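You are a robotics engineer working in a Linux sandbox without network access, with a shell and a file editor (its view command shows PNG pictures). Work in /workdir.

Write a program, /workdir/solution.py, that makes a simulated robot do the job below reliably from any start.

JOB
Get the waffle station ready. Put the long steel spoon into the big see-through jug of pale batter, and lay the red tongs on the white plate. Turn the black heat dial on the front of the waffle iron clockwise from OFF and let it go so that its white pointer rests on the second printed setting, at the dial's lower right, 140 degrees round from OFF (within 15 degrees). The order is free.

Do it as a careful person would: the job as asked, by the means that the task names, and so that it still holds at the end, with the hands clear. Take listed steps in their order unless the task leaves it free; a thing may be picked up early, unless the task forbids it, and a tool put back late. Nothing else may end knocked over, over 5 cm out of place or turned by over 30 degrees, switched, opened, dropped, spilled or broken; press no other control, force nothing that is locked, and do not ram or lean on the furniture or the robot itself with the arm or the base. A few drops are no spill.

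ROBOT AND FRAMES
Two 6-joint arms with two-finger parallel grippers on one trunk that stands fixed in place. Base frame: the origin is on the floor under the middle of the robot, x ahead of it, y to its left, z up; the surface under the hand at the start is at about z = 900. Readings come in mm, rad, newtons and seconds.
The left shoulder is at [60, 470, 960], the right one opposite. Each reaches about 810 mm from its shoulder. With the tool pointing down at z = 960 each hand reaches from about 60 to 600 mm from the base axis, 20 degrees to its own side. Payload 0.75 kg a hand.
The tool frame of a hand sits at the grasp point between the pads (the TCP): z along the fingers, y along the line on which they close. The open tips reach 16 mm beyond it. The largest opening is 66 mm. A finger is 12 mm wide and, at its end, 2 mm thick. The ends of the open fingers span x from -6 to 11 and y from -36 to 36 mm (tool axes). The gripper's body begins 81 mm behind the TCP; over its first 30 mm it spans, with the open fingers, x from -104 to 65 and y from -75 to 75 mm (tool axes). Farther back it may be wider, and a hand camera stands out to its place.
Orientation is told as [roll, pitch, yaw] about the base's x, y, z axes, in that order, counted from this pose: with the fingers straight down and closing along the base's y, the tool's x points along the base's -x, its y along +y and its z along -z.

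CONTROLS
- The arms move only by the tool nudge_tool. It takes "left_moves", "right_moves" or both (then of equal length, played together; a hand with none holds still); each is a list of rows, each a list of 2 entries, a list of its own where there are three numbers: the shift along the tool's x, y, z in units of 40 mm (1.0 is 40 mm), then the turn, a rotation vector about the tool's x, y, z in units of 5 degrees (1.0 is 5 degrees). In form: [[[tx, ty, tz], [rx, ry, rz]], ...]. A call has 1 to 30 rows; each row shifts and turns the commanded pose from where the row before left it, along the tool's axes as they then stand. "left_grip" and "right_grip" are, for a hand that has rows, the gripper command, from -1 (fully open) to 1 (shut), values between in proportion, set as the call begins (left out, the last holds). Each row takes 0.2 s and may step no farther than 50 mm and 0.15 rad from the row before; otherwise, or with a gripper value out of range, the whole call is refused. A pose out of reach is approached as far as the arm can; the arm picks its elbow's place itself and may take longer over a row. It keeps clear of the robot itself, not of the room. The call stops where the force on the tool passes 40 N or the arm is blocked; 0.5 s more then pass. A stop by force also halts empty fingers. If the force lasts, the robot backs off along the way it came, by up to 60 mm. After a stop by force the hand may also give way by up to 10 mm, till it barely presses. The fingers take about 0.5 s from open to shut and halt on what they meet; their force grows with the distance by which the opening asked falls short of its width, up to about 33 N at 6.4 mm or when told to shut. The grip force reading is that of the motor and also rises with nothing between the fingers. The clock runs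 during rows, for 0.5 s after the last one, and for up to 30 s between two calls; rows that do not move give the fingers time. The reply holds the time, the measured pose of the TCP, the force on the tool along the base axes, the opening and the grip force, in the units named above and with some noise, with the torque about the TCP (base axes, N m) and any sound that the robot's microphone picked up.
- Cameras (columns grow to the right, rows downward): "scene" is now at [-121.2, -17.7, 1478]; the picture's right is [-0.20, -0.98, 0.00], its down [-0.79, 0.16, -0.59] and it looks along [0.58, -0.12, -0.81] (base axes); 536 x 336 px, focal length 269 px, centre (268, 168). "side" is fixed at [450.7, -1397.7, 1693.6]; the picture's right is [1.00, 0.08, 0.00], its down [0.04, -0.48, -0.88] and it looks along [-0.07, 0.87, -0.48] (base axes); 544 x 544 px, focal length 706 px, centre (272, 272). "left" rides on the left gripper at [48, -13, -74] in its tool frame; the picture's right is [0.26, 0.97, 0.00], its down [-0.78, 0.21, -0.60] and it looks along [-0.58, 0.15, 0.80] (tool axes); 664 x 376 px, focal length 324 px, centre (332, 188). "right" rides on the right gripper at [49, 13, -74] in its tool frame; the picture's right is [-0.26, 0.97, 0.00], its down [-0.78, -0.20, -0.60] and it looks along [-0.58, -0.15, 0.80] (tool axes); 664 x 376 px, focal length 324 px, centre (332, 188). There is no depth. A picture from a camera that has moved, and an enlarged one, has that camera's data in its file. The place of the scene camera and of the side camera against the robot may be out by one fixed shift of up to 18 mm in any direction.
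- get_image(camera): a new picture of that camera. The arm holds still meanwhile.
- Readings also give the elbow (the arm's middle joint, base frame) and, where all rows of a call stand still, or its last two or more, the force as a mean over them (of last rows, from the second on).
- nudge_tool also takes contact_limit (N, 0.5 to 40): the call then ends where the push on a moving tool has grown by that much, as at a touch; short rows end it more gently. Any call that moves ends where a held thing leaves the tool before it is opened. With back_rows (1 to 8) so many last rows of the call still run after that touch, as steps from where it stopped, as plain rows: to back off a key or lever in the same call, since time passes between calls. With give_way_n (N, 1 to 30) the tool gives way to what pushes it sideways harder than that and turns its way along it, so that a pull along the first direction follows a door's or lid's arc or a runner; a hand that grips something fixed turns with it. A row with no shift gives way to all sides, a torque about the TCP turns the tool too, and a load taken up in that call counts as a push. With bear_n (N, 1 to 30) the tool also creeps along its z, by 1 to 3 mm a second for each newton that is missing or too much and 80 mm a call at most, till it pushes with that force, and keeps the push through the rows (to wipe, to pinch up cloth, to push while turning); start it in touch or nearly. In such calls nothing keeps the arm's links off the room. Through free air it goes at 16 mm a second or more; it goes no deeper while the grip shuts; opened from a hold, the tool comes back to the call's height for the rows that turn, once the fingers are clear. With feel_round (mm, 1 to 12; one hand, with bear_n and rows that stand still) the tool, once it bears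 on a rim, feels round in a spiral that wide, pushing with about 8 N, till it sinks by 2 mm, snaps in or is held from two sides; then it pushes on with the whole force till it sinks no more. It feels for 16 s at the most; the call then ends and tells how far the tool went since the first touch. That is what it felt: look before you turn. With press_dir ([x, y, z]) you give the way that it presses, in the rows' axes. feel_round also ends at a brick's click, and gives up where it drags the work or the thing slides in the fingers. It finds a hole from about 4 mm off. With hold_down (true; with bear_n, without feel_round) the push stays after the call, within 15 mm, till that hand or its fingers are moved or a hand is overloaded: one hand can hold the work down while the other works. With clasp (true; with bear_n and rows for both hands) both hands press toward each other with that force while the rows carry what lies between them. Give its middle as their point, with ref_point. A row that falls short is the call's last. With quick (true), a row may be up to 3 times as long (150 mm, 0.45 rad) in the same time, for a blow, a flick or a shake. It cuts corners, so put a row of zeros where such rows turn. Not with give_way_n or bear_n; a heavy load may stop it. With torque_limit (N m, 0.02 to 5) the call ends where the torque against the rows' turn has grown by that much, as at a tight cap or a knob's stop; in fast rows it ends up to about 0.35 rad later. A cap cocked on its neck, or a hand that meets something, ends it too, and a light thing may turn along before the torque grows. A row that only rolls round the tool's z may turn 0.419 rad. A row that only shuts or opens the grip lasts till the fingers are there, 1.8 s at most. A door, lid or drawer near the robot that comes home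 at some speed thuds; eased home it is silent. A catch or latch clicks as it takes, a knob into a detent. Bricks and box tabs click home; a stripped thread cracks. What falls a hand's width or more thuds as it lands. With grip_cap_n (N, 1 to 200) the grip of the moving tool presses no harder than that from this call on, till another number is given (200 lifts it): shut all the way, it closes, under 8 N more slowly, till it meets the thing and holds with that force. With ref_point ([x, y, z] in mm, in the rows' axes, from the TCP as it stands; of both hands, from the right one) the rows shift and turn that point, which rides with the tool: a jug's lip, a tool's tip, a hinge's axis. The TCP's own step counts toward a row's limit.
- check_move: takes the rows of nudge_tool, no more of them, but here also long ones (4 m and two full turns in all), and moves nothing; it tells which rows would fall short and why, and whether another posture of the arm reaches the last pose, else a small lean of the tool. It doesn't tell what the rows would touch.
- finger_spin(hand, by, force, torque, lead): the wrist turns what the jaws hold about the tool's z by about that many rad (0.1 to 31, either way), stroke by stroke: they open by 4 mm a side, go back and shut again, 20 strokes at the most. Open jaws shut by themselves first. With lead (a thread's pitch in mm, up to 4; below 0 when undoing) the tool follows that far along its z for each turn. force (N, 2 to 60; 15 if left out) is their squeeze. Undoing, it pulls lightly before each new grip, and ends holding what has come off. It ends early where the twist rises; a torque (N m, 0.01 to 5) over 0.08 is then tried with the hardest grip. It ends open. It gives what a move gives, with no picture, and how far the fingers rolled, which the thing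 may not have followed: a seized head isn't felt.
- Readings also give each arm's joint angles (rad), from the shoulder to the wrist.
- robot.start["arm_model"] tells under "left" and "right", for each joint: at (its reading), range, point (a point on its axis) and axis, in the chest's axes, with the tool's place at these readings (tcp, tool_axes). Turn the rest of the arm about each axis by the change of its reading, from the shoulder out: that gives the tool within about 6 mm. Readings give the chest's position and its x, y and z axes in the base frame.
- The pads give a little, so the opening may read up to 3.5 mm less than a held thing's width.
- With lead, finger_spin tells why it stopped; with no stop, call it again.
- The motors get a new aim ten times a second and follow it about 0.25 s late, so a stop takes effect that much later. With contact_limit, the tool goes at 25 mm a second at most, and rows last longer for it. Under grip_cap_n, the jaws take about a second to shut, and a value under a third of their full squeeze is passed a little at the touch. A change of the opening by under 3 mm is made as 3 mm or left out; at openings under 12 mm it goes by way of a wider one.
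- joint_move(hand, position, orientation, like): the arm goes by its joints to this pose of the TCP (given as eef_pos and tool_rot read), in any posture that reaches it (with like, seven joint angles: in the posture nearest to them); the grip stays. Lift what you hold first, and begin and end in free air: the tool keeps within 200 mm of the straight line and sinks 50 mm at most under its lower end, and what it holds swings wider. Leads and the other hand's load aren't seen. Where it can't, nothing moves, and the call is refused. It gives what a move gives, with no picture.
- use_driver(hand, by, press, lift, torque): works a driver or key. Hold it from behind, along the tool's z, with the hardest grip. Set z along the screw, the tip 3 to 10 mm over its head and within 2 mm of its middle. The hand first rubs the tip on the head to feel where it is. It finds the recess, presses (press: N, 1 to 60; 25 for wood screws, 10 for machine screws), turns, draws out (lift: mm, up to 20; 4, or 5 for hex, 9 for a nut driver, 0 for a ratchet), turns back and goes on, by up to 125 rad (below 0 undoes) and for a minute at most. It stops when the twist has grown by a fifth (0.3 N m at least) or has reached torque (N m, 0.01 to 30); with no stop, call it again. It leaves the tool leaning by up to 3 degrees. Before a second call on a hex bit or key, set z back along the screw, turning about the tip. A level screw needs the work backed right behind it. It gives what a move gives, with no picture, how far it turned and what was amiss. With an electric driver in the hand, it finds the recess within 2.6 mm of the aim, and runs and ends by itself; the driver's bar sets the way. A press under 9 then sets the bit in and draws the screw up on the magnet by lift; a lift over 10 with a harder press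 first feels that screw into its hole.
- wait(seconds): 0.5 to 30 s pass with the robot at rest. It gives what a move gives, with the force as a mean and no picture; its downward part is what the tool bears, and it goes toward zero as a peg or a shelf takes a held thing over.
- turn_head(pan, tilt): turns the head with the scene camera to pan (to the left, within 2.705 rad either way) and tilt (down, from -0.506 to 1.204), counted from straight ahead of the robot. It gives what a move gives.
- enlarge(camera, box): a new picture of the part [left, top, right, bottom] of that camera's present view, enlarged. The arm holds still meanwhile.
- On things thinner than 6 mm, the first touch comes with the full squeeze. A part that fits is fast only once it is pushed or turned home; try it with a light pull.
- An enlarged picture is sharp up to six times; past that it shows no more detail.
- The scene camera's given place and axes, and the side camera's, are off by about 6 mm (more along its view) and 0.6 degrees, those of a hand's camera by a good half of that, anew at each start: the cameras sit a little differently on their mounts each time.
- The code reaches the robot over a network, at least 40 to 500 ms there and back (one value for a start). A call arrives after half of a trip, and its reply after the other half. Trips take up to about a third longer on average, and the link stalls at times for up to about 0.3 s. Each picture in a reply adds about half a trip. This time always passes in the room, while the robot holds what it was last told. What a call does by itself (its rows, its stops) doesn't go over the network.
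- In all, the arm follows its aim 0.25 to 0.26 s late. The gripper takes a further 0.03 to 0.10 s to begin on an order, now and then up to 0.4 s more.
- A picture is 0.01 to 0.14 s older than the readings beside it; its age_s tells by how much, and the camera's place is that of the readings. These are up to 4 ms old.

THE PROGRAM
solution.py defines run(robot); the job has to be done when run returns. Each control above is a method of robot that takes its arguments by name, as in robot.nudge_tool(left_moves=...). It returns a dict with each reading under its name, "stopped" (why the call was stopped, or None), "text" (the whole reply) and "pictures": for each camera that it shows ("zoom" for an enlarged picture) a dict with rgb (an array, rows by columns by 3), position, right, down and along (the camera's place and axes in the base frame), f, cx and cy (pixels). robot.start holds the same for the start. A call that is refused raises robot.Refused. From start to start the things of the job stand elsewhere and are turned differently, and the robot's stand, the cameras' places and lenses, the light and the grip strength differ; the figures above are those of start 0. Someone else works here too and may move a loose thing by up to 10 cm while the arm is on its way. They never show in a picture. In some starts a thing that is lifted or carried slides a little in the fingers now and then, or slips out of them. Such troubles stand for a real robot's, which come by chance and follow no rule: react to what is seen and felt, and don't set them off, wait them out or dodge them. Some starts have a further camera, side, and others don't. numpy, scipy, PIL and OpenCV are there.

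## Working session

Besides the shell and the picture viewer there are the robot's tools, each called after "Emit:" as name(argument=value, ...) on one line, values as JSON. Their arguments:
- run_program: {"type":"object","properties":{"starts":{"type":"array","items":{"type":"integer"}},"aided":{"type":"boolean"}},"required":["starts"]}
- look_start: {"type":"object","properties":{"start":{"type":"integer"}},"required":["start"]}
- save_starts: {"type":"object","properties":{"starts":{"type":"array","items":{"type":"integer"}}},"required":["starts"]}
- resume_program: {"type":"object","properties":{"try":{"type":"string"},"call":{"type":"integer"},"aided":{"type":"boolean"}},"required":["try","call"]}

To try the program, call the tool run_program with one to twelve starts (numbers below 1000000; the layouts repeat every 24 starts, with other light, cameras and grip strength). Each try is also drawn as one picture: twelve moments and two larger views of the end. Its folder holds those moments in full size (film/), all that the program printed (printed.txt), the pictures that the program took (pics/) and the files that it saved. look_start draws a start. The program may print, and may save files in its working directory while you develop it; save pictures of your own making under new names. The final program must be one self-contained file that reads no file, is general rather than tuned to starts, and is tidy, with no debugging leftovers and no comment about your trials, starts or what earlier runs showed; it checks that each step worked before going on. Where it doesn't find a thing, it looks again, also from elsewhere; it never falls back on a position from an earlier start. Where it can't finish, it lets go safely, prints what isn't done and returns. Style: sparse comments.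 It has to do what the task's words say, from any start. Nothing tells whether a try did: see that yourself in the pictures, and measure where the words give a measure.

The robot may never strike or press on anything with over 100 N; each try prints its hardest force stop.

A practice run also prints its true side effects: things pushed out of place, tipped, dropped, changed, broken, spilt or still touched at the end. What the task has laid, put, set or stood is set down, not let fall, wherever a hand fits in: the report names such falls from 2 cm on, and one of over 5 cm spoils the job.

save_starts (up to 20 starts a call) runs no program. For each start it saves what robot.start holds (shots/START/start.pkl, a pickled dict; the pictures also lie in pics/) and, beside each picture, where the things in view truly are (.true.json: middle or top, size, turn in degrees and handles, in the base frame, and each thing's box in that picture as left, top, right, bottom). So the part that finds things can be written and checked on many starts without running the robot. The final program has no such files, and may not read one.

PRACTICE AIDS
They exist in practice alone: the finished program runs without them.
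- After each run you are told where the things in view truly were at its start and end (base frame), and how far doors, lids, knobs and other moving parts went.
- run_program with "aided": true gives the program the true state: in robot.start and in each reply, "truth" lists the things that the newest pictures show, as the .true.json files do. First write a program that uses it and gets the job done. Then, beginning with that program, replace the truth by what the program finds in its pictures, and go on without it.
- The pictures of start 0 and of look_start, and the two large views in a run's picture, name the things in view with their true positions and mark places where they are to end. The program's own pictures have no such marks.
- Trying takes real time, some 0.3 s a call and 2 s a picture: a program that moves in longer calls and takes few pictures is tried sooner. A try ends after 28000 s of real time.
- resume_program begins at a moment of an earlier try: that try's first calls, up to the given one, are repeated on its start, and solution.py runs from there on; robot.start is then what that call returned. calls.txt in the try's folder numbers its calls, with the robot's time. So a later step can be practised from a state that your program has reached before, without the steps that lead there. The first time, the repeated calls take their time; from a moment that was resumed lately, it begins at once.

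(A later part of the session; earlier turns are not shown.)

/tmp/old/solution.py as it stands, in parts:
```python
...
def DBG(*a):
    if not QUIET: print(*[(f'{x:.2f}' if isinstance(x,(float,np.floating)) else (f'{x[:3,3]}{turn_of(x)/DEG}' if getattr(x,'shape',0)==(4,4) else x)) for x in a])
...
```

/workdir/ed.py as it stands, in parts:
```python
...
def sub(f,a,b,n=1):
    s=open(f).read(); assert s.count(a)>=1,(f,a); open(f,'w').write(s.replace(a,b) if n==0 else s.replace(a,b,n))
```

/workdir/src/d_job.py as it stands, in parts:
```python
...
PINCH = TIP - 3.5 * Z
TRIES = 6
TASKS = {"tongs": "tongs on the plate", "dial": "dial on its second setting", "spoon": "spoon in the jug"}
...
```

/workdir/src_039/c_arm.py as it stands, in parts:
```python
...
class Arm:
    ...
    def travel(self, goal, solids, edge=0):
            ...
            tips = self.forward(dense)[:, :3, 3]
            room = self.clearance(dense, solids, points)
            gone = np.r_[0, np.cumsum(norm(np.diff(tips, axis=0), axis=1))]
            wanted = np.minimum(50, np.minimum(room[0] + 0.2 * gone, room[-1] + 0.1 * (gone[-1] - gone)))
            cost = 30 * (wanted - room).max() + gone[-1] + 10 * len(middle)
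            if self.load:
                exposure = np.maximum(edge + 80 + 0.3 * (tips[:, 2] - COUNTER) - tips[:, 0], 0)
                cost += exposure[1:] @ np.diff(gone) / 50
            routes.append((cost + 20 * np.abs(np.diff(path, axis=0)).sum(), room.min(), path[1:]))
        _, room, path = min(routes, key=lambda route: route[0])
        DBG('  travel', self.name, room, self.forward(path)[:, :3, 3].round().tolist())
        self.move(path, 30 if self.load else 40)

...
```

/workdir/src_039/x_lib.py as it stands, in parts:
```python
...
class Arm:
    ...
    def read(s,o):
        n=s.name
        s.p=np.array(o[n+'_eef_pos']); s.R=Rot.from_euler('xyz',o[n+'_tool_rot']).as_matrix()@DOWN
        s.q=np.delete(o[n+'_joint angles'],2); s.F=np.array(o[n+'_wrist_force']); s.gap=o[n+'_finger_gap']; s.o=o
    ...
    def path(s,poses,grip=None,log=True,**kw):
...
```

```bash
cd /workdir && sed -n 900,1340p solution.py; cat final.py; cat ed.py
```

```text
        self.cameras = {name: View(picture) for name, picture in robot.start["pictures"].items()}
        self.where, self.seen, self.tiles = {}, set(), {}
        self.pan, self.pointer, self.spoon_in_jug = None, None, False

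    def turn_head(self, pan):
        if pan != self.pan:
            self.robot.turn_head(pan=pan, tilt=0.8)
            self.cameras["scene"] = View(self.robot.get_image(camera="scene")["pictures"]["scene"])
            self.pan, self.tiles = pan, {}

    def zoom(self, point, radius, camera="scene"):
        view = self.cameras[camera]
        middle, half = view.pixels(point), radius * view.f / ((point - view.origin) @ view.axes[2])
        size = np.array(view.hidden.shape[::-1])
        if half < 0 or np.any(middle < 0) or np.any(middle > size):
            return None
        box = np.clip([middle - [half, 0.63 * half], middle + [half, 0.63 * half]], 0, size)
        return View(self.robot.enlarge(camera=camera, box=box.astype(int).ravel().tolist())["pictures"]["zoom"])

    def edge(self):
        """The x of the counter's front edge; while the iron is not found, that of the nearest thing."""
        if "dial" in self.where:
            return self.where["dial"][0, 3] - DIAL_SETBACK
        return min(frame[0, 3] for frame in self.where.values())

    def on_counter(self, frame):
        return "dial" not in self.where or frame[0, 3] > self.edge() - 15

    def free_places(self):
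        x, y, yaw = grid(self.edge() + np.array([85, 130, 180]), range(-400, 501, 50), np.arange(0, 360, 45) * DEG).T
        return pose(np.c_[x, y, np.full(len(x), COUNTER)], about(Z, yaw))

    def on_plate(self, place, radius=PLATE_RADIUS):
        return "plate" in self.where and norm(place[:2] - self.where["plate"][:2, 3]) < radius

    def spot(self, name, place, camera="scene", span=50, share=1.0):
        """Look closely for a thing at a place; at least that share of it should be in view."""
        kind = KINDS[name]
        place = np.r_[place[:2], kind.height + TONGS_RAISED * (name in HANDLING and self.on_plate(place))]
        view = self.zoom(place + kind.middle, kind.radius, camera)
        frame, quality = kind.find(view, place, span) if view else (None, 0)
        if quality < share * kind.least or not self.on_counter(view.level(frame, place[2], kind.middle)):
            return False
        self.seen.add(name)
        if name == "dial":
            self.pointer = read_dial(view, frame)
            self.where[name] = pose(view.level(frame, place[2], 0 * Z)[:3, 3])
        else:
            self.where[name] = view.level(frame, place[2], kind.middle)
        if name == "jug":
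            self.spoon_in_jug = shaft_in_jug(view, self.where[name]) > 0.45
        return True

    def search(self, name, camera="scene"):
        """Look over the counter part by part, then closely at the likeliest places."""
        kind, likely = KINDS[name], []
        for x, y in TILES:
            if (camera, x, y) not in self.tiles:
                self.tiles[camera, x, y] = self.zoom(np.array([x, y, COUNTER + 30]), 290, camera)
            view = self.tiles[camera, x, y]
            frame, quality = kind.find(view, np.array([x, y, kind.height]), 190) if view else (None, 0)
            if quality > 0.5 * kind.least and self.on_counter(frame := view.level(frame, kind.height, kind.middle)):
                likely.append((quality, frame[:3, 3]))
                if quality > kind.least + 0.15:
                    break
        likely.sort(key=lambda entry: -entry[0])
        return any(self.spot(name, place, camera) for _, place in likely[:2])

    def locate(self, name):
        self.turn_head(0.0)
        if name in self.where and self.spot(name, self.where[name][:3, 3]):
            return
        for pan in (0.0, 0.45, -0.45):
            self.turn_head(pan)
            if self.search(name):
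                return
        if "side" in self.cameras:
            self.search(name, "side")

    def survey(self):
        self.seen, self.tiles, self.pointer, self.spoon_in_jug = set(), {}, None, False
        for name in KINDS:
            if name != "spoon" or not self.spoon_in_jug:
                self.locate(name)
        self.turn_head(0.0)

    def need(self, *names):
        for name in names:
            if name not in self.seen:
                raise Trouble(f"the {name} cannot be seen")

    def stays(self, name, within=10):
        """Whether a thing still stands where it did. The hand may hide a part of it."""
        before = self.where[name]
        if not self.spot(name, before[:3, 3], span=120, share=0.6):
            raise Trouble(f"the {name} can no longer be seen")
        return apart(before, self.where[name]) < within

    def dial_set(self):
        return self.pointer is not None and abs(self.pointer - DIAL_GOAL) < 9 * DEG

    def before_dial(self, points):
        """How much points are in the way of a hand at the dial, from 0 to 1."""
        if "dial" not in self.where:
            return np.zeros(points.shape[:-1])
        return np.maximum(1 - norm((points - at(self.where["dial"], -150 * X))[..., :2], axis=-1) / 200, 0)

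    def solids(self, *left_out):
        found = [] if "counter" in left_out else [(np.eye(4), (0, -2000, 0), (2000, 2000, COUNTER), 0)]
        for name, frame in self.where.items():
            if name not in left_out:
                found += [(frame, *solid) for solid in SOLIDS[name]]
        return found

    def room_for(self, name, frames, *left_out):
        points = at(frames, OUTLINES[name])
        free = distance(points, self.solids(name, "counter", *left_out))
        return np.minimum(np.minimum(free, points[..., 0] - self.edge() + 40).min(-1) / 40, 1)


class Station(Scene):
    def __init__(self, robot):
        super().__init__(robot)
        self.arms = [Arm(robot, "left"), Arm(robot, "right")]
        self.tongs_laid = False
        self.way, self.failures = None, Counter()

    # ---- planning

    def ease(self, arm, name, grip, frames):
        tools, solids = frames @ grip, self.solids(name)
        return np.minimum(arm.ease(tools, solids), arm.ease(lookout(tools), solids))

    def goals(self, name):
        if name == "tongs":
            return self.where["plate"] @ pose(TONGS_RAISED * Z, about(Z, np.arange(0, 360, 15) * DEG))
        sides = self.where["jug"] @ pose(axes=about(Z, np.arange(-90, 91, 10) * DEG))
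        return (sides[:, None] @ SPOON_IN_JUG).reshape(-1, 4, 4)

    def rate_goals(self, arm, name, grip, start):
        goals = self.goals(name)
        if name == "tongs":
            value = np.minimum(self.ease(arm, name, grip, goals), self.room_for(name, goals, "plate"))
            value -= 0.1 * np.abs(goals[:, :3, 0] @ self.cameras["scene"].ray(goals[0, :3, 3]))  # best seen side-on
            if not self.dial_set():
                hindrance = self.before_dial(at(goals, OUTLINES[name])).max(-1)
                value -= (hindrance - hindrance.min()) / 2
        else:
            solids = self.solids(name, "jug")
            value = np.minimum(arm.ease(goals @ grip, solids), arm.ease(goals @ SPOON_LIFT @ grip, solids))
            value -= np.resize(SPOON_LEANS[0] - SPOON_LEANS, len(goals)) / 50
        joints = arm.solve(goals @ grip)
        return value - 0.02 * np.abs(joints - arm.solve(start)).sum(-1) - 0.08 * np.abs(joints[:, 3])

    def best_goal(self, arm, grip):
        values = self.rate_goals(arm, arm.load, grip, arm.tool)
        if values.max() < -0.5:
            raise Trouble(f"the goal of the {arm.load} is out of reach with this hold")
        return self.goals(arm.load)[np.argmax(values)]

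    def plan(self, name):
        """Arm, grip, the pose to bring the thing to, and whether that is a goal or a handier place on the way."""
        here = self.where[name]
        ways = [(arm, grip, cost + 0.12 * self.failures[arm, id(grip)], final)
                for arm in self.arms for grip, cost, final in GRIPS[name]]
        picks = np.array([[self.ease(arm, name, grip, here) - cost] for arm, grip, cost, _ in ways])
        puts = np.array([self.rate_goals(arm, name, grip, here @ grip) - (cost if final else 9)
                         for arm, grip, cost, final in ways])

        def best(ends, frames):
            both = np.minimum(picks, ends)
            way, index = np.unravel_index(np.argmax(both + 0.2 * (picks + ends)), both.shape)
            return both[way, index], (*ways[way][:2], frames[index])

        value, direct = best(puts, self.goals(name))
        if value < 0.4:
            places = self.free_places()
            stops = np.array([self.ease(arm, name, grip, places) - cost for arm, grip, cost, _ in ways])
            onward = np.minimum(np.minimum(stops, puts.max(1, keepdims=True)).max(0), self.room_for(name, places))
            other, detour = best(np.minimum(stops, onward - apart(places, here) / 3000), places)
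            if other > max(value + 0.15, -0.2):
                return (*detour, False)
        if value < -0.2:
            raise Trouble(f"no hand gets at the {name}")
        return (*direct, True)

    def plan_stroke(self, arms):
        """The best way to turn the dial toward its goal in one stroke."""
        solids, strokes = self.solids(), []
        for arm, pitch, yaw, flip, share in itertools.product(
                arms, (24, 29, 34, 40), range(-30, 31, 5), (0, np.pi), (1, 0.5, 0.35)):
            angles = np.linspace(self.pointer, self.pointer + share * (DIAL_GOAL - self.pointer), 8) + flip
            tools = dial_grip(self.where["dial"], yaw, pitch, angles)
            if np.abs(np.diff(arm.solve(shifted(tools, arm.offset)), axis=0)).max() < 1:
                slant = (pitch ** 2 + yaw ** 2) / 2400 + abs(yaw) / 100
                cost = slant + 0.2 * (share < 1) - 0.1 * share + 0.2 * self.failures[arm, "dial"]
                strokes.append((arm.ease(tools, solids).min() - cost, arm, yaw, pitch, angles))
        if not strokes:
            raise Trouble("no hand gets at the dial")
        return max(strokes, key=lambda stroke: stroke[0])[1:]

    # ---- handling

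    def go(self, arm, tool):
        arm.travel(shifted(tool, arm.offset), self.solids(arm.load), self.edge())

    def sight(self, arm, name, span, *heading):
        """Find a thing with the hand's camera, which tells how far that arm's readings are off there."""
        kind, known, view = KINDS[name], self.where[name], arm.view()
        frame, quality = kind.find(view, known[:3, 3] + arm.offset, span, *heading)
        if quality < kind.least_near:
            raise Trouble(f"the hand's camera does not find the {name}")
        arm.offset = ((frame if name == "dial" else view.level(frame, known[2, 3], kind.middle)) - known)[:3, 3]
        return frame

    def pick_up(self, arm, name, grip):
        how, known, self.way = HANDLING[name], self.where[name], (arm, id(grip))
        self.go(arm, lookout(known @ grip))
        frame = self.sight(arm, name, 60, turn_of(known)[2])
        arm.reach(pose(known[:3, 3] + arm.offset + how.hover * Z, frame[:3, :3]) @ grip, (8, 8, 10))
        view = arm.view()
        frame, quality, share = how.fit(view, frame, 0)
        if quality < how.least or share < 0.08:
            raise Trouble(f"the {name} cannot be seen under the hand")
        tool = view.level(frame, known[2, 3], at(grip, TIP) + KINDS[name].middle) @ grip
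        if how.opening < FULL_GAP:
            arm.open_to(how.opening)
        try:
            arm.reach(shifted(tool, (how.hover - 18) * Z), (4, 4, 9))
            if arm.touch(tool, -Z, 24) > 14:
                raise Trouble("something is in the fingers' way")
            arm.shut(how.squeeze, how.widest)
            arm.load, arm.grip = name, grip
        finally:
            if not arm.load:
                arm.open_to(how.opening)
            arm.back_off(75 * Z)

    def swing(self, arm, assumed=0):
        """How far the load has swung in the fingers, as the head camera sees it."""
        how, frame = HANDLING[arm.load], shifted(arm.tool, -arm.offset) @ inv(arm.grip)
        view = self.zoom(frame[:3, 3], 230)
        return fit_swing(view, frame, at(arm.grip, PINCH), how.held, how.swings, assumed) if view else assumed

    def set_down(self, arm, goal):
        """Lower the load from just above a place till it rests, and let it go."""
        name = arm.load
        if abs(arm.touch(shifted(goal @ arm.grip, arm.offset), -Z, 30)) > 30:
            raise Trouble(f"the {name} did not come to rest")
        self.where[name] = goal
        for gap in np.linspace(arm.gap, HANDLING[name].opening, 4)[1:]:
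            arm.open_to(gap)
        arm.back_off(75 * Z)

    def hover(self, arm, tool, height=22):
        arm.reach(shifted(tool, arm.offset + height * Z), (6, 6, 10), 15)

    def lay_aside(self, arm, place=None):
        if place is None:
            places = self.free_places()
            values = np.minimum(self.ease(arm, arm.load, arm.grip, places), self.room_for(arm.load, places))
            place = places[np.argmax(values - apart(places, arm.tool) / 2000)]
        self.go(arm, shifted(place @ arm.grip, 110 * Z))
        self.hover(arm, place @ arm.grip)
        self.set_down(arm, place)

    def move_tongs(self):
        self.need("tongs", "plate")
        arm, grip, goal, final = self.plan("tongs")
        self.tongs_laid = False
        self.pick_up(arm, "tongs", grip)
        if not final:
            return self.lay_aside(arm, goal)
        for _ in range(4):
            goal = self.best_goal(arm, grip)
            self.go(arm, lookout(goal @ grip))
            if not self.stays("plate"):
                continue
            with suppress(Trouble):
                self.sight(arm, "plate", 48)
            arm.offset *= 0.6  # from this far, the hand's tilt weighs too much
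            if abs(self.swing(arm)) > 20 * DEG:
                raise Trouble("the tongs have swung in the fingers")
            self.hover(arm, goal @ grip, 80)
            self.hover(arm, goal @ grip)
            if self.stays("plate"):
                self.set_down(arm, goal)
                self.tongs_laid = True
                return
        raise Trouble("the plate keeps moving")

    def offset_at_jug(self, arm, tool):
        """The arm's offset over the jug, taken with the empty hand, or None."""
        joints = arm.solve(tool if tool[2, 0] > 0 else tool @ pose(axes=turn(np.pi * Z)))
        self.go(arm, shifted(arm.forward(np.clip(joints, JOINT_LOW + 0.1, JOINT_HIGH - 0.1)), -40 * Z))
        offset = None
        with suppress(Trouble):
            self.sight(arm, "jug", 60)
            offset = arm.offset
        if not self.stays("jug"):
            raise Trouble("the jug has been moved")
        return offset

    def move_spoon(self):
        self.need("spoon", "jug")
        arm, grip, goal, final = self.plan("spoon")
        offset = self.offset_at_jug(arm, goal @ SPOON_LIFT @ grip) if final else None
        self.pick_up(arm, "spoon", grip)
        if not final:
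            return self.lay_aside(arm, goal)
        if offset is not None:
            arm.offset = offset
        swing = 0
        for _ in range(4):
            grip = swung(-swing, at(arm.grip, PINCH)) @ arm.grip
            goal = self.best_goal(arm, grip)
            over = goal @ SPOON_LIFT @ grip
            self.go(arm, over)
            arm.reach(shifted(over, arm.offset), 4)
            assumed, swing = swing, self.swing(arm, swing)
            if swing != assumed or not self.stays("jug"):
                continue
            try:
                self.hover(arm, goal @ grip)
                if abs(arm.touch(shifted(goal @ grip, arm.offset), -Z, 16)) < 26 and self.stays("jug", 30):
                    arm.open_to(24)
                    self.where["spoon"] = goal
                    arm.back_off(16 * Z)
                    return arm.back_off(42 * (Z - arm.tool[:3, 2]))
            finally:
                if arm.load:
                    arm.reach(shifted(over, arm.offset), 20, 12)
        raise Trouble("the spoon does not go into the jug")

    def dial_lookout(self, arm, tool, back):
        """A pose about that far behind a grip from which the hand's camera takes in the words round the dial."""
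        changes = grid([-25, 0, 25, 50], [-25, 0, 25], [0], [-14, 0, 14], [-14, 0, 14], [0])
        tools = tool @ pose(changes[:, :3] - back * Z, turn((changes[:, 3:] + 14 * Y) * DEG))
        words = np.array([[0, -right, up] for _, right, up, _, _ in PANEL_WORDS[:6]])
        spots = at(self.where["dial"], np.vstack(words[:, None] + grid([0], [-25, 0, 25], [-20, 0, 20])))
        room = (distance(at(tools, FINGER_POINTS), self.solids()).min(-1) - 40) / 30
        safe = np.minimum(np.minimum(arm.ease(tools, self.solids()), room), 0.5)
        return tools[np.argmax(arm.sees(tools, spots).mean(-1) + safe - norm(changes, axis=1) / 400)]

    def sight_dial(self, arm, tool):
        self.go(arm, self.dial_lookout(arm, tool, 85))
        with suppress(Trouble):
            return self.sight(arm, "dial", 50)
        self.go(arm, self.dial_lookout(arm, tool, 135))
        return self.sight(arm, "dial", 60)

    def close_in(self, arm, dial, grip):
        """Bring the fingers round the dial's fin by sight; tells where the dial then is."""
        for short, within, opening in ((40, 20, 32), (22, 4, None), (12, 3.5, 20)):
            for _ in range(3):
                arm.move(arm.line(dial @ grip @ pose(-short * Z)), 6)
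                dial = fit_knob(arm.view(), dial, self.pointer)
                if dial is None:
                    raise Trouble("the dial cannot be seen between the fingers")
                miss = at(inv(dial @ grip) @ arm.tool, PINCH + short * Z) - PINCH
                if norm(miss) < within:
                    break
            if opening:
                arm.open_to(opening)
        arm.move(arm.line(dial @ grip), 5)
        return dial

    def turn_dial(self):
        self.need("dial")
        if self.pointer is None:
            raise Trouble("the dial's pointer cannot be read")
        arm, yaw, pitch, angles = self.plan_stroke(self.arms)
        self.way = arm, "dial"
        dial = self.sight_dial(arm, dial_grip(self.where["dial"], yaw, pitch, angles[0]))
        arm, yaw, pitch, angles = self.plan_stroke([arm])
        arm.travel(dial_grip(dial, yaw, pitch, angles[0]) @ pose(-60 * Z), self.solids())
        try:
            tools = dial_grip(self.close_in(arm, dial, dial_grip(np.eye(4), yaw, pitch, angles[0])), yaw, pitch, angles)
            arm.shut(10, 17)
            arm.roll(turn_of(inv(tools[0]) @ tools[-1])[2] + turn_of(inv(arm.tool) @ tools[0])[2], PINCH)
            arm.back_off(-5 * arm.tool[:3, 2])  # else the fingertips drag the dial as they open
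        finally:
            arm.open_to(max(arm.gap, 22))
            arm.back_off(-60 * arm.tool[:3, 2])

    def clear(self):
        """Lay down what is still held and bring the open hands out of the way."""
        self.way = None
        for arm in self.arms:
            if arm.load:
                self.lay_aside(arm)
            if apart(arm.tool, arm.rest) > 40:
                arm.travel(arm.rest, self.solids())
            if arm.gap < FULL_GAP - 3:
                arm.open_to(FULL_GAP)
            arm.offset = np.zeros(3)

    def let_go(self):
        """The last resort: lower a load where it is."""
        for arm in self.arms:
            if arm.load:
                arm.touch(shifted(arm.tool, (COUNTER - arm.tool[2, 3]) * Z), -Z, 0)
                arm.open_to(FULL_GAP)
                arm.back_off(75 * Z)

    def undone(self):
        done = {"tongs": self.tongs_laid and "tongs" in self.seen and self.on_plate(self.where["tongs"][:3, 3], 45),
                "dial": self.dial_set(), "spoon": self.spoon_in_jug}
        order = ["tongs", "dial", "spoon"]
        if {"plate", "tongs"} <= self.seen:
            if self.before_dial(self.where["plate"][:3, 3]) > self.before_dial(self.where["tongs"][:3, 3]):
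                order = ["dial", "tongs", "spoon"]
        return [name for name in order if not done[name]]


def run(robot):
    station = Station(robot)
    steps = {"tongs": station.move_tongs, "dial": station.turn_dial, "spoon": station.move_spoon}
    tries = Counter()
    for _ in range(len(steps) * TRIES + 4):
        try:
            station.clear()
            station.survey()
            todo = [name for name in station.undone() if tries[name] < TRIES]
            if not todo:
                break
            name = min(todo, key=lambda step: tries[step] // 3)
            tries[name] += 1
            steps[name]()
        except (Trouble, robot.Refused) as trouble:
            print("Trouble:", trouble)
            station.failures[station.way] += 1
    with suppress(Trouble, robot.Refused):
        station.let_go()
    for name in station.undone():
        print("Not done:", TASKS[name])
import re
s=''.join(open('/workdir/src/'+n).read() for n in ('a_head.py','b_see.py','c_arm.py','d_job.py'))
s=s.replace('''def run(robot):
    try:
        run_(robot)
    except Exception:
        import traceback; print(traceback.format_exc()); END()
def run_(robot):''','def run(robot):')
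s=s.replace('WRAP(robot)','robot').replace(' and name in ONLY','')
s=''.join(l for l in s.splitlines(True) if not re.match(r'\s*(DBG|END)\(',l))
assert not re.search(r'DBG|END\(|WRAP|ONLY|SAVE|LOOK\(|OPT\b',s)
open('/workdir/solution.py','w').write(s)
import ast,collections
t=ast.parse(s)
words=collections.Counter(re.findall(r'\w+',s))
defs=[n.name for n in ast.walk(t) if isinstance(n,(ast.FunctionDef,ast.ClassDef))]+[n.id for n in ast.walk(t) if isinstance(n,ast.Name) and isinstance(n.ctx,ast.Store)]
print('lines',s.count('\n'),'unused',{d for d in defs if words[d]<2},'long',[i+1 for i,l in enumerate(s.splitlines()) if len(l)>120])
A,B,C,D,G=('/workdir/src/'+n for n in ('a_head.py','b_see.py','c_arm.py','d_job.py','dbg.py'))
def sub(f,a,b,n=1):
    s=open(f).read(); assert s.count(a)>=1,(f,a); open(f,'w').write(s.replace(a,b) if n==0 else s.replace(a,b,n))
```

```bash
cd /workdir && python3 - <<'E'
from ed import *
sub(D,"TRIES = 6","TRIES = 9")
sub(C,"routes.append((cost + 20 * np.abs(np.diff(path, axis=0)).sum(), room.min(), path[1:]))\n","routes.append((cost + 20 * np.abs(np.diff(path, axis=0)).sum(), room.min(), path[1:]))\n")
E
grep -n "room" src/c_arm.py
```

```text
81:        """For poses as the head camera has them: 1 where reach and room are ample, 0 or less where they fail."""
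168:            room = self.clearance(dense, solids, points)
170:            wanted = np.minimum(50, np.minimum(room[0] + 0.2 * gone, room[-1] + 0.1 * (gone[-1] - gone)))
171:            cost = 30 * (wanted - room).max() + gone[-1] + 10 * len(middle)
175:            routes.append((cost + 20 * np.abs(np.diff(path, axis=0)).sum(), room.min(), path[1:]))
176:        _, room, path = min(routes, key=lambda route: route[0])
177:        DBG('  travel', self.name, room, self.forward(path)[:, :3, 3].round().tolist())
```

```bash
cd /workdir && python3 - <<'E'
from ed import *
sub(C,".sum(), room.min(), path[1:]))",".sum(), path[1:]))")
sub(C,"_, room, path = min(routes","_, path = min(routes")
sub(C,"DBG('  travel', self.name, room, ","DBG('  travel', self.name, ")
E
python3 final.py && diff final_039.py solution.py; cp solution.py final_041.py; rm -rf src_041; cp -r src src_041; md5sum solution.py
python3 - <<'E'
import ast
t=ast.parse(open('/workdir/solution.py').read())
for f in ast.walk(t):
    if isinstance(f,ast.FunctionDef):
        st={n.id for n in ast.walk(f) if isinstance(n,ast.Name) and isinstance(n.ctx,ast.Store)}|{a.arg for a in f.args.args}
        ld={n.id for n in ast.walk(f) if isinstance(n,ast.Name) and isinstance(n.ctx,ast.Load)}
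        u=st-ld-{'_','self'}
        if u: print(f.name,u)
E
```

```text
lines 1335 unused {'run'} long []
807,808c807,808
<             routes.append((cost + 20 * np.abs(np.diff(path, axis=0)).sum(), room.min(), path[1:]))
<         _, room, path = min(routes, key=lambda route: route[0])
---
>             routes.append((cost + 20 * np.abs(np.diff(path, axis=0)).sum(), path[1:]))
>         _, path = min(routes, key=lambda route: route[0])
844c844
< TRIES = 6
---
> TRIES = 9
bbfbbb1dd4c6de7824c8610d16045cf7  solution.py
```

Emit:
run_program(starts=[7200,7201,7202,7203,7204,7205,7206,7207,7208,7209,7210,7211])

```text
start 7200: the program ran to its end; ended at 184 s after 107 calls; force stops 0; side effects: none; picture: runs/041_start7200/film.png
truly, at the start (base frame, mm): spoon middle [264.0, 119.0, 909.0], turned -73.0 degrees; batter jug middle [548.0, 168.0, 973.0], turned -60.0 degrees; tongs middle [415.0, -139.0, 915.0], turned -65.0 degrees; side plate middle [435.0, -506.0, 910.0], turned -44.0 degrees; waffle heat dial middle [532.0, -19.0, 964.0], turned to 0.0 degrees (shut 0.0, open 210.0)
truly, at the end (base frame, mm): spoon middle [563.0, 169.0, 993.0], turned 153.0 degrees; batter jug middle [548.0, 168.0, 973.0], turned -60.0 degrees; tongs middle [439.0, -519.0, 932.0], turned -132.0 degrees; side plate middle [435.0, -506.0, 910.0], turned -44.0 degrees; waffle heat dial middle [532.0, -19.0, 964.0], turned to 138.4 degrees (shut 0.0, open 210.0); blender speed dial middle [650.0, 671.0, 1066.0], turned to 0.0 degrees (shut 0.0, open 120.0)
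truly, parts that move: waffle heat dial turns from 0 (shut) to 210 (open) degrees: 0 at the start, 0 to 139.2 on the way, 138.4 at the end; blender speed dial turns from 0 (shut) to 120 (open) degrees: 0 at the start, 0 to 0 on the way, 0 at the end; top counter unit drawer slides from 0 (shut) to 475 (open) mm: 0 at the start, 0 to 0 on the way, 0 at the end; waffle iron lid turns from 0 (shut) to 86 (open) degrees: -0 at the start, -0 to -0 on the way, -0 at the end; second counter unit drawer slides from 0 (shut) to 475 (open) mm: 0 at the start, 0 to 0 on the way, 0 at the end; pulse key slides from 0 (shut) to 2 (open) mm: -0 at the start, -0 to -0 on the way, -0 at the end

start 7201: the program ran to its end; ended at 189 s after 110 calls; force stops 0; side effects: none; picture: runs/041_start7201/film.png
truly, at the start (base frame, mm): spoon middle [390.0, 195.0, 909.0], turned 66.0 degrees; batter jug middle [592.0, 273.0, 973.0], turned 17.0 degrees; tongs middle [300.0, -151.0, 915.0], turned -123.0 degrees; side plate middle [361.0, -463.0, 910.0], turned -11.0 degrees; waffle heat dial middle [532.0, 31.0, 964.0], turned to 0.0 degrees (shut 0.0, open 210.0); blender speed dial middle [650.0, 721.0, 1066.0], turned to 0.0 degrees (shut 0.0, open 120.0)
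truly, at the end (base frame, mm): spoon middle [583.0, 232.0, 992.0], turned 155.0 degrees; batter jug middle [596.0, 257.0, 973.0], turned 4.0 degrees; tongs middle [370.0, -470.0, 932.0], turned -131.0 degrees; side plate middle [361.0, -463.0, 910.0], turned -11.0 degrees; waffle heat dial middle [532.0, 31.0, 964.0], turned to 134.6 degrees (shut 0.0, open 210.0)
truly, parts that move: waffle heat dial turns from 0 (shut) to 210 (open) degrees: 0 at the start, 0 to 135.4 on the way, 134.6 at the end; blender speed dial turns from 0 (shut) to 120 (open) degrees: 0 at the start, 0 to 0 on the way, 0 at the end; top counter unit drawer slides from 0 (shut) to 475 (open) mm: 0 at the start, 0 to 0 on the way, 0 at the end; second counter unit drawer slides from 0 (shut) to 475 (open) mm: 0 at the start, 0 to 0 on the way, 0 at the end; waffle iron lid turns from 0 (shut) to 86 (open) degrees: -0 at the start, -0 to -0 on the way, -0 at the end

start 7202: the program ran to its end; ended at 252 s after 132 calls; force stops 0; side effects: none; picture: runs/041_start7202/film.png
truly, at the start (base frame, mm): spoon middle [500.0, 376.0, 909.0], turned 83.0 degrees; batter jug middle [630.0, 392.0, 973.0], turned -162.0 degrees; tongs middle [457.0, 38.0, 915.0], turned -69.0 degrees; side plate middle [369.0, -269.0, 910.0], turned 57.0 degrees; waffle heat dial middle [582.0, 81.0, 964.0], turned to 0.0 degrees (shut 0.0, open 210.0)
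truly, at the end (base frame, mm): spoon middle [672.0, 391.0, 994.0], turned 162.0 degrees; batter jug middle [630.0, 392.0, 973.0], turned -162.0 degrees; tongs middle [379.0, -274.0, 932.0], turned -120.0 degrees; side plate middle [369.0, -269.0, 910.0], turned 57.0 degrees; waffle heat dial middle [582.0, 81.0, 964.0], turned to 136.2 degrees (shut 0.0, open 210.0)
truly, parts that move: waffle heat dial turns from 0 (shut) to 210 (open) degrees: 0 at the start, 0 to 139.1 on the way, 136.2 at the end; top counter unit drawer slides from 0 (shut) to 475 (open) mm: 0 at the start, 0 to 0 on the way, 0 at the end; waffle iron lid turns from 0 (shut) to 86 (open) degrees: -0 at the start, -0 to -0 on the way, -0 at the end; second counter unit drawer slides from 0 (shut) to 475 (open) mm: 0 at the start, 0 to 0 on the way, 0 at the end; third counter unit drawer slides from 0 (shut) to 475 (open) mm: 0 at the start, 0 to 0 on the way, 0 at the end; blender speed dial turns from 0 (shut) to 120 (open) degrees: 0 at the start, 0 to 0 on the way, 0 at the end; frothing disc turns from 0 (shut) to 360 (open) degrees: 0 at the start, 0 to 0 on the way, 0 at the end; blender hood turns from 0 (shut) to 98 (open) degrees: -0 at the start, -0 to -0 on the way, -0 at the end

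start 7203: the program ran to its end; ended at 217 s after 111 calls; force stops 0; side effects: none; picture: runs/041_start7203/film.png
truly, at the start (base frame, mm): spoon middle [346.0, 366.0, 909.0], turned 101.0 degrees; batter jug middle [550.0, 303.0, 973.0], turned 93.0 degrees; tongs middle [380.0, -11.0, 915.0], turned -63.0 degrees; side plate middle [337.0, -298.0, 910.0], turned 87.0 degrees; waffle heat dial middle [532.0, 31.0, 964.0], turned to 0.0 degrees (shut 0.0, open 210.0); blender speed dial middle [650.0, 721.0, 1066.0], turned to 0.0 degrees (shut 0.0, open 120.0)
truly, at the end (base frame, mm): spoon middle [580.0, 276.0, 995.0], turned 160.0 degrees; batter jug middle [551.0, 303.0, 973.0], turned 94.0 degrees; tongs middle [347.0, -303.0, 932.0], turned -141.0 degrees; side plate middle [337.0, -298.0, 910.0], turned 87.0 degrees; waffle heat dial middle [532.0, 31.0, 964.0], turned to 139.5 degrees (shut 0.0, open 210.0)
truly, parts that move: waffle heat dial turns from 0 (shut) to 210 (open) degrees: 0 at the start, 0 to 139.5 on the way, 139.5 at the end; blender speed dial turns from 0 (shut) to 120 (open) degrees: 0 at the start, 0 to 0 on the way, 0 at the end; top counter unit drawer slides from 0 (shut) to 475 (open) mm: 0 at the start, 0 to 0 on the way, 0 at the end; waffle iron lid turns from 0 (shut) to 86 (open) degrees: -0 at the start, -0 to -0 on the way, -0 at the end; second counter unit drawer slides from 0 (shut) to 475 (open) mm: 0 at the start, 0 to 0 on the way, 0 at the end; right counter cupboard door turns from 0 (shut) to 108 (open) degrees: 0 at the start, 0 to 0 on the way, 0 at the end

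start 7204: the program ran to its end; ended at 170 s after 108 calls; force stops 0; side effects: none; picture: runs/041_start7204/film.png
truly, at the start (base frame, mm): spoon middle [292.0, 230.0, 909.0], turned -26.0 degrees; batter jug middle [533.0, 183.0, 973.0], turned 178.0 degrees; tongs middle [355.0, -84.0, 915.0], turned -43.0 degrees; side plate middle [385.0, -463.0, 910.0], turned 122.0 degrees; waffle heat dial middle [532.0, -19.0, 964.0], turned to 0.0 degrees (shut 0.0, open 210.0); blender speed dial middle [650.0, 671.0, 1066.0], turned to 0.0 degrees (shut 0.0, open 120.0)
truly, at the end (base frame, mm): spoon middle [571.0, 184.0, 990.0], turned 135.0 degrees; batter jug middle [534.0, 183.0, 973.0], turned 179.0 degrees; tongs middle [396.0, -474.0, 932.0], turned -134.0 degrees; side plate middle [385.0, -463.0, 910.0], turned 122.0 degrees; waffle heat dial middle [532.0, -19.0, 964.0], turned to 137.1 degrees (shut 0.0, open 210.0); blender speed dial middle [650.0, 671.0, 1066.0], turned to 0.0 degrees (shut 0.0, open 120.0)
truly, parts that move: waffle heat dial turns from 0 (shut) to 210 (open) degrees: 0 at the start, 0 to 139.1 on the way, 137.1 at the end; blender speed dial turns from 0 (shut) to 120 (open) degrees: 0 at the start, 0 to 0 on the way, 0 at the end; top counter unit drawer slides from 0 (shut) to 475 (open) mm: 0 at the start, 0 to 0 on the way, 0 at the end; waffle iron lid turns from 0 (shut) to 86 (open) degrees: -0 at the start, -0 to -0 on the way, -0 at the end; second counter unit drawer slides from 0 (shut) to 475 (open) mm: 0 at the start, 0 to 0 on the way, 0 at the end; right counter cupboard door turns from 0 (shut) to 108 (open) degrees: 0 at the start, 0 to 0 on the way, 0 at the end

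start 7205: the program ran to its end; ended at 305 s after 152 calls; force stops 0; side effects: none; picture: runs/041_start7205/film.png
truly, at the start (base frame, mm): spoon middle [333.0, 164.0, 909.0], turned -179.0 degrees; batter jug middle [517.0, 303.0, 973.0], turned -163.0 degrees; tongs middle [339.0, -90.0, 915.0], turned -61.0 degrees; side plate middle [445.0, -447.0, 910.0], turned -4.0 degrees; waffle heat dial middle [532.0, 31.0, 964.0], turned to 0.0 degrees (shut 0.0, open 210.0); blender speed dial middle [650.0, 721.0, 1066.0], turned to 0.0 degrees (shut 0.0, open 120.0)
truly, at the end (base frame, mm): spoon middle [556.0, 297.0, 992.0], turned 155.0 degrees; batter jug middle [518.0, 303.0, 973.0], turned -163.0 degrees; tongs middle [445.0, -457.0, 932.0], turned -128.0 degrees; side plate middle [445.0, -447.0, 910.0], turned -4.0 degrees; waffle heat dial middle [532.0, 31.0, 964.0], turned to 136.8 degrees (shut 0.0, open 210.0)
truly, parts that move: waffle heat dial turns from 0 (shut) to 210 (open) degrees: 0 at the start, 0 to 139.3 on the way, 136.8 at the end; blender speed dial turns from 0 (shut) to 120 (open) degrees: 0 at the start, 0 to 0 on the way, 0 at the end; top counter unit drawer slides from 0 (shut) to 475 (open) mm: 0 at the start, 0 to 0 on the way, 0 at the end; waffle iron lid turns from 0 (shut) to 86 (open) degrees: -0 at the start, -0 to -0 on the way, -0 at the end; second counter unit drawer slides from 0 (shut) to 475 (open) mm: 0 at the start, 0 to 0 on the way, 0 at the end
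Trouble: the spoon cannot be seen under the hand

start 7206: the program ran to its end; ended at 217 s after 135 calls; force stops 0; side effects: none; picture: runs/041_start7206/film.png
truly, at the start (base frame, mm): spoon middle [353.0, 300.0, 909.0], turned 173.0 degrees; batter jug middle [581.0, 199.0, 973.0], turned -157.0 degrees; tongs middle [318.0, -43.0, 912.0], turned -21.0 degrees; side plate middle [363.0, -298.0, 910.0], turned -24.0 degrees; waffle heat dial middle [532.0, -19.0, 964.0], turned to 0.0 degrees (shut 0.0, open 210.0); blender speed dial middle [650.0, 671.0, 1066.0], turned to 0.0 degrees (shut 0.0, open 120.0)
truly, at the end (base frame, mm): spoon middle [614.0, 184.0, 994.0], turned 135.0 degrees; batter jug middle [581.0, 199.0, 973.0], turned -157.0 degrees; tongs middle [357.0, -275.0, 932.0], turned 30.0 degrees; side plate middle [363.0, -298.0, 910.0], turned -25.0 degrees; waffle heat dial middle [532.0, -19.0, 964.0], turned to 139.3 degrees (shut 0.0, open 210.0); blender speed dial middle [650.0, 671.0, 1066.0], turned to 0.0 degrees (shut 0.0, open 120.0)
truly, parts that move: waffle heat dial turns from 0 (shut) to 210 (open) degrees: 0 at the start, 0 to 139.9 on the way, 139.3 at the end; blender speed dial turns from 0 (shut) to 120 (open) degrees: 0 at the start, 0 to 0 on the way, 0 at the end; top counter unit drawer slides from 0 (shut) to 475 (open) mm: 0 at the start, 0 to 0 on the way, 0 at the end; second counter unit drawer slides from 0 (shut) to 475 (open) mm: 0 at the start, 0 to 0 on the way, 0 at the end; waffle iron lid turns from 0 (shut) to 86 (open) degrees: -0 at the start, -0 to -0 on the way, -0 at the end; right counter cupboard door turns from 0 (shut) to 108 (open) degrees: 0 at the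 start, 0 to 0 on the way, 0 at the end

start 7207: the program ran to its end; ended at 633 s after 459 calls; force stops 0; side effects: none; picture: runs/041_start7207/film.png
truly, at the start (base frame, mm): spoon middle [305.0, 378.0, 909.0], turned 71.0 degrees; batter jug middle [583.0, 437.0, 973.0], turned -43.0 degrees; tongs middle [386.0, 177.0, 915.0], turned -12.0 degrees; side plate middle [384.0, -67.0, 910.0], turned -157.0 degrees; waffle heat dial middle [532.0, 31.0, 964.0], turned to 0.0 degrees (shut 0.0, open 210.0)
truly, at the end (base frame, mm): spoon middle [592.0, 423.0, 994.0], turned 168.0 degrees; batter jug middle [584.0, 430.0, 973.0], turned -48.0 degrees; tongs middle [394.0, -67.0, 932.0], turned -66.0 degrees; side plate middle [384.0, -67.0, 910.0], turned -157.0 degrees; waffle heat dial middle [532.0, 31.0, 964.0], turned to 141.0 degrees (shut 0.0, open 210.0)
truly, parts that move: waffle heat dial turns from 0 (shut) to 210 (open) degrees: 0 at the start, 0 to 141 on the way, 141 at the end; top counter unit drawer slides from 0 (shut) to 475 (open) mm: 0 at the start, 0 to 0 on the way, 0 at the end; waffle iron lid turns from 0 (shut) to 86 (open) degrees: -0 at the start, -0 to -0 on the way, -0 at the end; second counter unit drawer slides from 0 (shut) to 475 (open) mm: 0 at the start, 0 to 0 on the way, 0 at the end; blender speed dial turns from 0 (shut) to 120 (open) degrees: 0 at the start, 0 to 0 on the way, 0 at the end; frothing disc turns from 0 (shut) to 360 (open) degrees: 0 at the start, 0 to 0 on the way, 0 at the end; blender hood turns from 0 (shut) to 98 (open) degrees: -0 at the start, -0 to -0 on the way, -0 at the end; right counter cupboard door turns from 0 (shut) to 108 (open) degrees: 0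 at the start, 0 to 0 on the way, 0 at the end
Trouble: the spoon cannot be seen under the hand
Trouble: the hand's camera does not find the spoon
Trouble: no hand gets at the spoon
Trouble: no hand gets at the spoon
Trouble: no hand gets at the spoon
Trouble: no hand gets at the spoon
Trouble: no hand gets at the spoon
Trouble: the spoon cannot be seen
Not done: spoon in the jug

start 7208: the program ran to its end; ended at 167 s after 107 calls; force stops 0; side effects: none; picture: runs/041_start7208/film.png
truly, at the start (base frame, mm): spoon middle [326.0, 217.0, 909.0], turned 89.0 degrees; batter jug middle [593.0, 244.0, 973.0], turned -175.0 degrees; tongs middle [363.0, -196.0, 915.0], turned -124.0 degrees; side plate middle [362.0, -484.0, 910.0], turned -22.0 degrees; waffle heat dial middle [582.0, -19.0, 964.0], turned to 0.0 degrees (shut 0.0, open 210.0)
truly, at the end (base frame, mm): spoon middle [630.0, 229.0, 993.0], turned 154.0 degrees; batter jug middle [593.0, 244.0, 973.0], turned -175.0 degrees; tongs middle [373.0, -487.0, 932.0], turned -118.0 degrees; side plate middle [362.0, -484.0, 910.0], turned -22.0 degrees; waffle heat dial middle [582.0, -19.0, 964.0], turned to 139.6 degrees (shut 0.0, open 210.0)
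truly, parts that move: waffle heat dial turns from 0 (shut) to 210 (open) degrees: 0 at the start, 0 to 139.6 on the way, 139.6 at the end; top counter unit drawer slides from 0 (shut) to 475 (open) mm: 0 at the start, 0 to 0 on the way, 0 at the end; second counter unit drawer slides from 0 (shut) to 475 (open) mm: 0 at the start, 0 to 0 on the way, 0 at the end; waffle iron lid turns from 0 (shut) to 86 (open) degrees: -0 at the start, -0 to -0 on the way, -0 at the end; blender speed dial turns from 0 (shut) to 120 (open) degrees: 0 at the start, 0 to 0 on the way, 0 at the end

start 7209: the program ran to its end; ended at 223 s after 117 calls; force stops 0; side effects: none; picture: runs/041_start7209/film.png
truly, at the start (base frame, mm): spoon middle [296.0, 382.0, 909.0], turned 71.0 degrees; batter jug middle [526.0, 519.0, 973.0], turned 95.0 degrees; tongs middle [362.0, 78.0, 915.0], turned 114.0 degrees; side plate middle [326.0, -302.0, 910.0], turned 61.0 degrees; waffle heat dial middle [532.0, 81.0, 964.0], turned to 0.0 degrees (shut 0.0, open 210.0)
truly, at the end (base frame, mm): spoon middle [543.0, 501.0, 989.0], turned 178.0 degrees; batter jug middle [527.0, 519.0, 973.0], turned 96.0 degrees; tongs middle [315.0, -289.0, 932.0], turned 61.0 degrees; side plate middle [326.0, -302.0, 910.0], turned 61.0 degrees; waffle heat dial middle [532.0, 81.0, 964.0], turned to 131.6 degrees (shut 0.0, open 210.0)
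truly, parts that move: waffle heat dial turns from 0 (shut) to 210 (open) degrees: 0 at the start, 0 to 141.5 on the way, 131.6 at the end; top counter unit drawer slides from 0 (shut) to 475 (open) mm: 0 at the start, 0 to 0 on the way, 0 at the end; waffle iron lid turns from 0 (shut) to 86 (open) degrees: -0 at the start, -0 to -0 on the way, -0 at the end; second counter unit drawer slides from 0 (shut) to 475 (open) mm: 0 at the start, 0 to 0 on the way, 0 at the end; blender speed dial turns from 0 (shut) to 120 (open) degrees: 0 at the start, 0 to 0 on the way, 0 at the end; frothing disc turns from 0 (shut) to 360 (open) degrees: 0 at the start, 0 to 0 on the way, 0 at the end; blender hood turns from 0 (shut) to 98 (open) degrees: -0 at the start, -0 to -0 on the way, -0 at the end; right counter cupboard door turns from 0 (shut) to 108 (open) degrees: 0 at the start, 0 to 0 on the way, 0 at the end
Trouble: the tongs cannot be seen under the hand
Trouble: the left arm was stopped: stopped in row 3 (left hand): the held thing left the tool; the commanded pose is now the measured one

start 7210: the program ran to its end; ended at 163 s after 106 calls; force stops 0; side effects: none; picture: runs/041_start7210/film.png
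truly, at the start (base frame, mm): spoon middle [288.0, 410.0, 909.0], turned -167.0 degrees; batter jug middle [578.0, 279.0, 973.0], turned 162.0 degrees; tongs middle [335.0, -34.0, 915.0], turned 172.0 degrees; side plate middle [333.0, -311.0, 910.0], turned -179.0 degrees; waffle heat dial middle [532.0, 31.0, 964.0], turned to 0.0 degrees (shut 0.0, open 210.0); blender speed dial middle [650.0, 721.0, 1066.0], turned to 0.0 degrees (shut 0.0, open 120.0)
truly, at the end (base frame, mm): spoon middle [614.0, 242.0, 997.0], turned 107.0 degrees; batter jug middle [578.0, 278.0, 973.0], turned 162.0 degrees; tongs middle [313.0, -295.0, 932.0], turned 59.0 degrees; side plate middle [333.0, -311.0, 910.0], turned -179.0 degrees; waffle heat dial middle [532.0, 31.0, 964.0], turned to 139.7 degrees (shut 0.0, open 210.0)
truly, parts that move: waffle heat dial turns from 0 (shut) to 210 (open) degrees: 0 at the start, 0 to 140.2 on the way, 139.7 at the end; blender speed dial turns from 0 (shut) to 120 (open) degrees: 0 at the start, 0 to 0 on the way, 0 at the end; top counter unit drawer slides from 0 (shut) to 475 (open) mm: 0 at the start, 0 to 0 on the way, 0 at the end; second counter unit drawer slides from 0 (shut) to 475 (open) mm: 0 at the start, 0 to 0 on the way, 0 at the end; waffle iron lid turns from 0 (shut) to 86 (open) degrees: -0 at the start, -0 to -0 on the way, -0 at the end; right counter cupboard door turns from 0 (shut) to 108 (open) degrees: 0 at the start, 0 to 0 on the way, 0 at the end

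start 7211: the program ran to its end; ended at 287 s after 172 calls; force stops 0; side effects: none; picture: runs/041_start7211/film.png
truly, at the start (base frame, mm): spoon middle [309.0, 410.0, 909.0], turned -44.0 degrees; batter jug middle [495.0, 332.0, 973.0], turned 162.0 degrees; tongs middle [317.0, 155.0, 915.0], turned 76.0 degrees; side plate middle [386.0, -200.0, 910.0], turned 30.0 degrees; waffle heat dial middle [532.0, 81.0, 964.0], turned to 0.0 degrees (shut 0.0, open 210.0)
truly, at the end (base frame, mm): spoon middle [528.0, 315.0, 991.0], turned -172.0 degrees; batter jug middle [495.0, 332.0, 973.0], turned 162.0 degrees; tongs middle [393.0, -195.0, 932.0], turned -33.0 degrees; side plate middle [386.0, -200.0, 910.0], turned 30.0 degrees; waffle heat dial middle [532.0, 81.0, 964.0], turned to 140.1 degrees (shut 0.0, open 210.0)
truly, parts that move: waffle heat dial turns from 0 (shut) to 210 (open) degrees: 0 at the start, 0 to 140.1 on the way, 140.1 at the end; top counter unit drawer slides from 0 (shut) to 475 (open) mm: 0 at the start, 0 to 0 on the way, 0 at the end; waffle iron lid turns from 0 (shut) to 86 (open) degrees: -0 at the start, -0 to -0 on the way, -0 at the end; second counter unit drawer slides from 0 (shut) to 475 (open) mm: 0 at the start, 0 to 0 on the way, 0 at the end; right counter cupboard door turns from 0 (shut) to 108 (open) degrees: 0 at the start, 0 to 0 on the way, 0 at the end
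```

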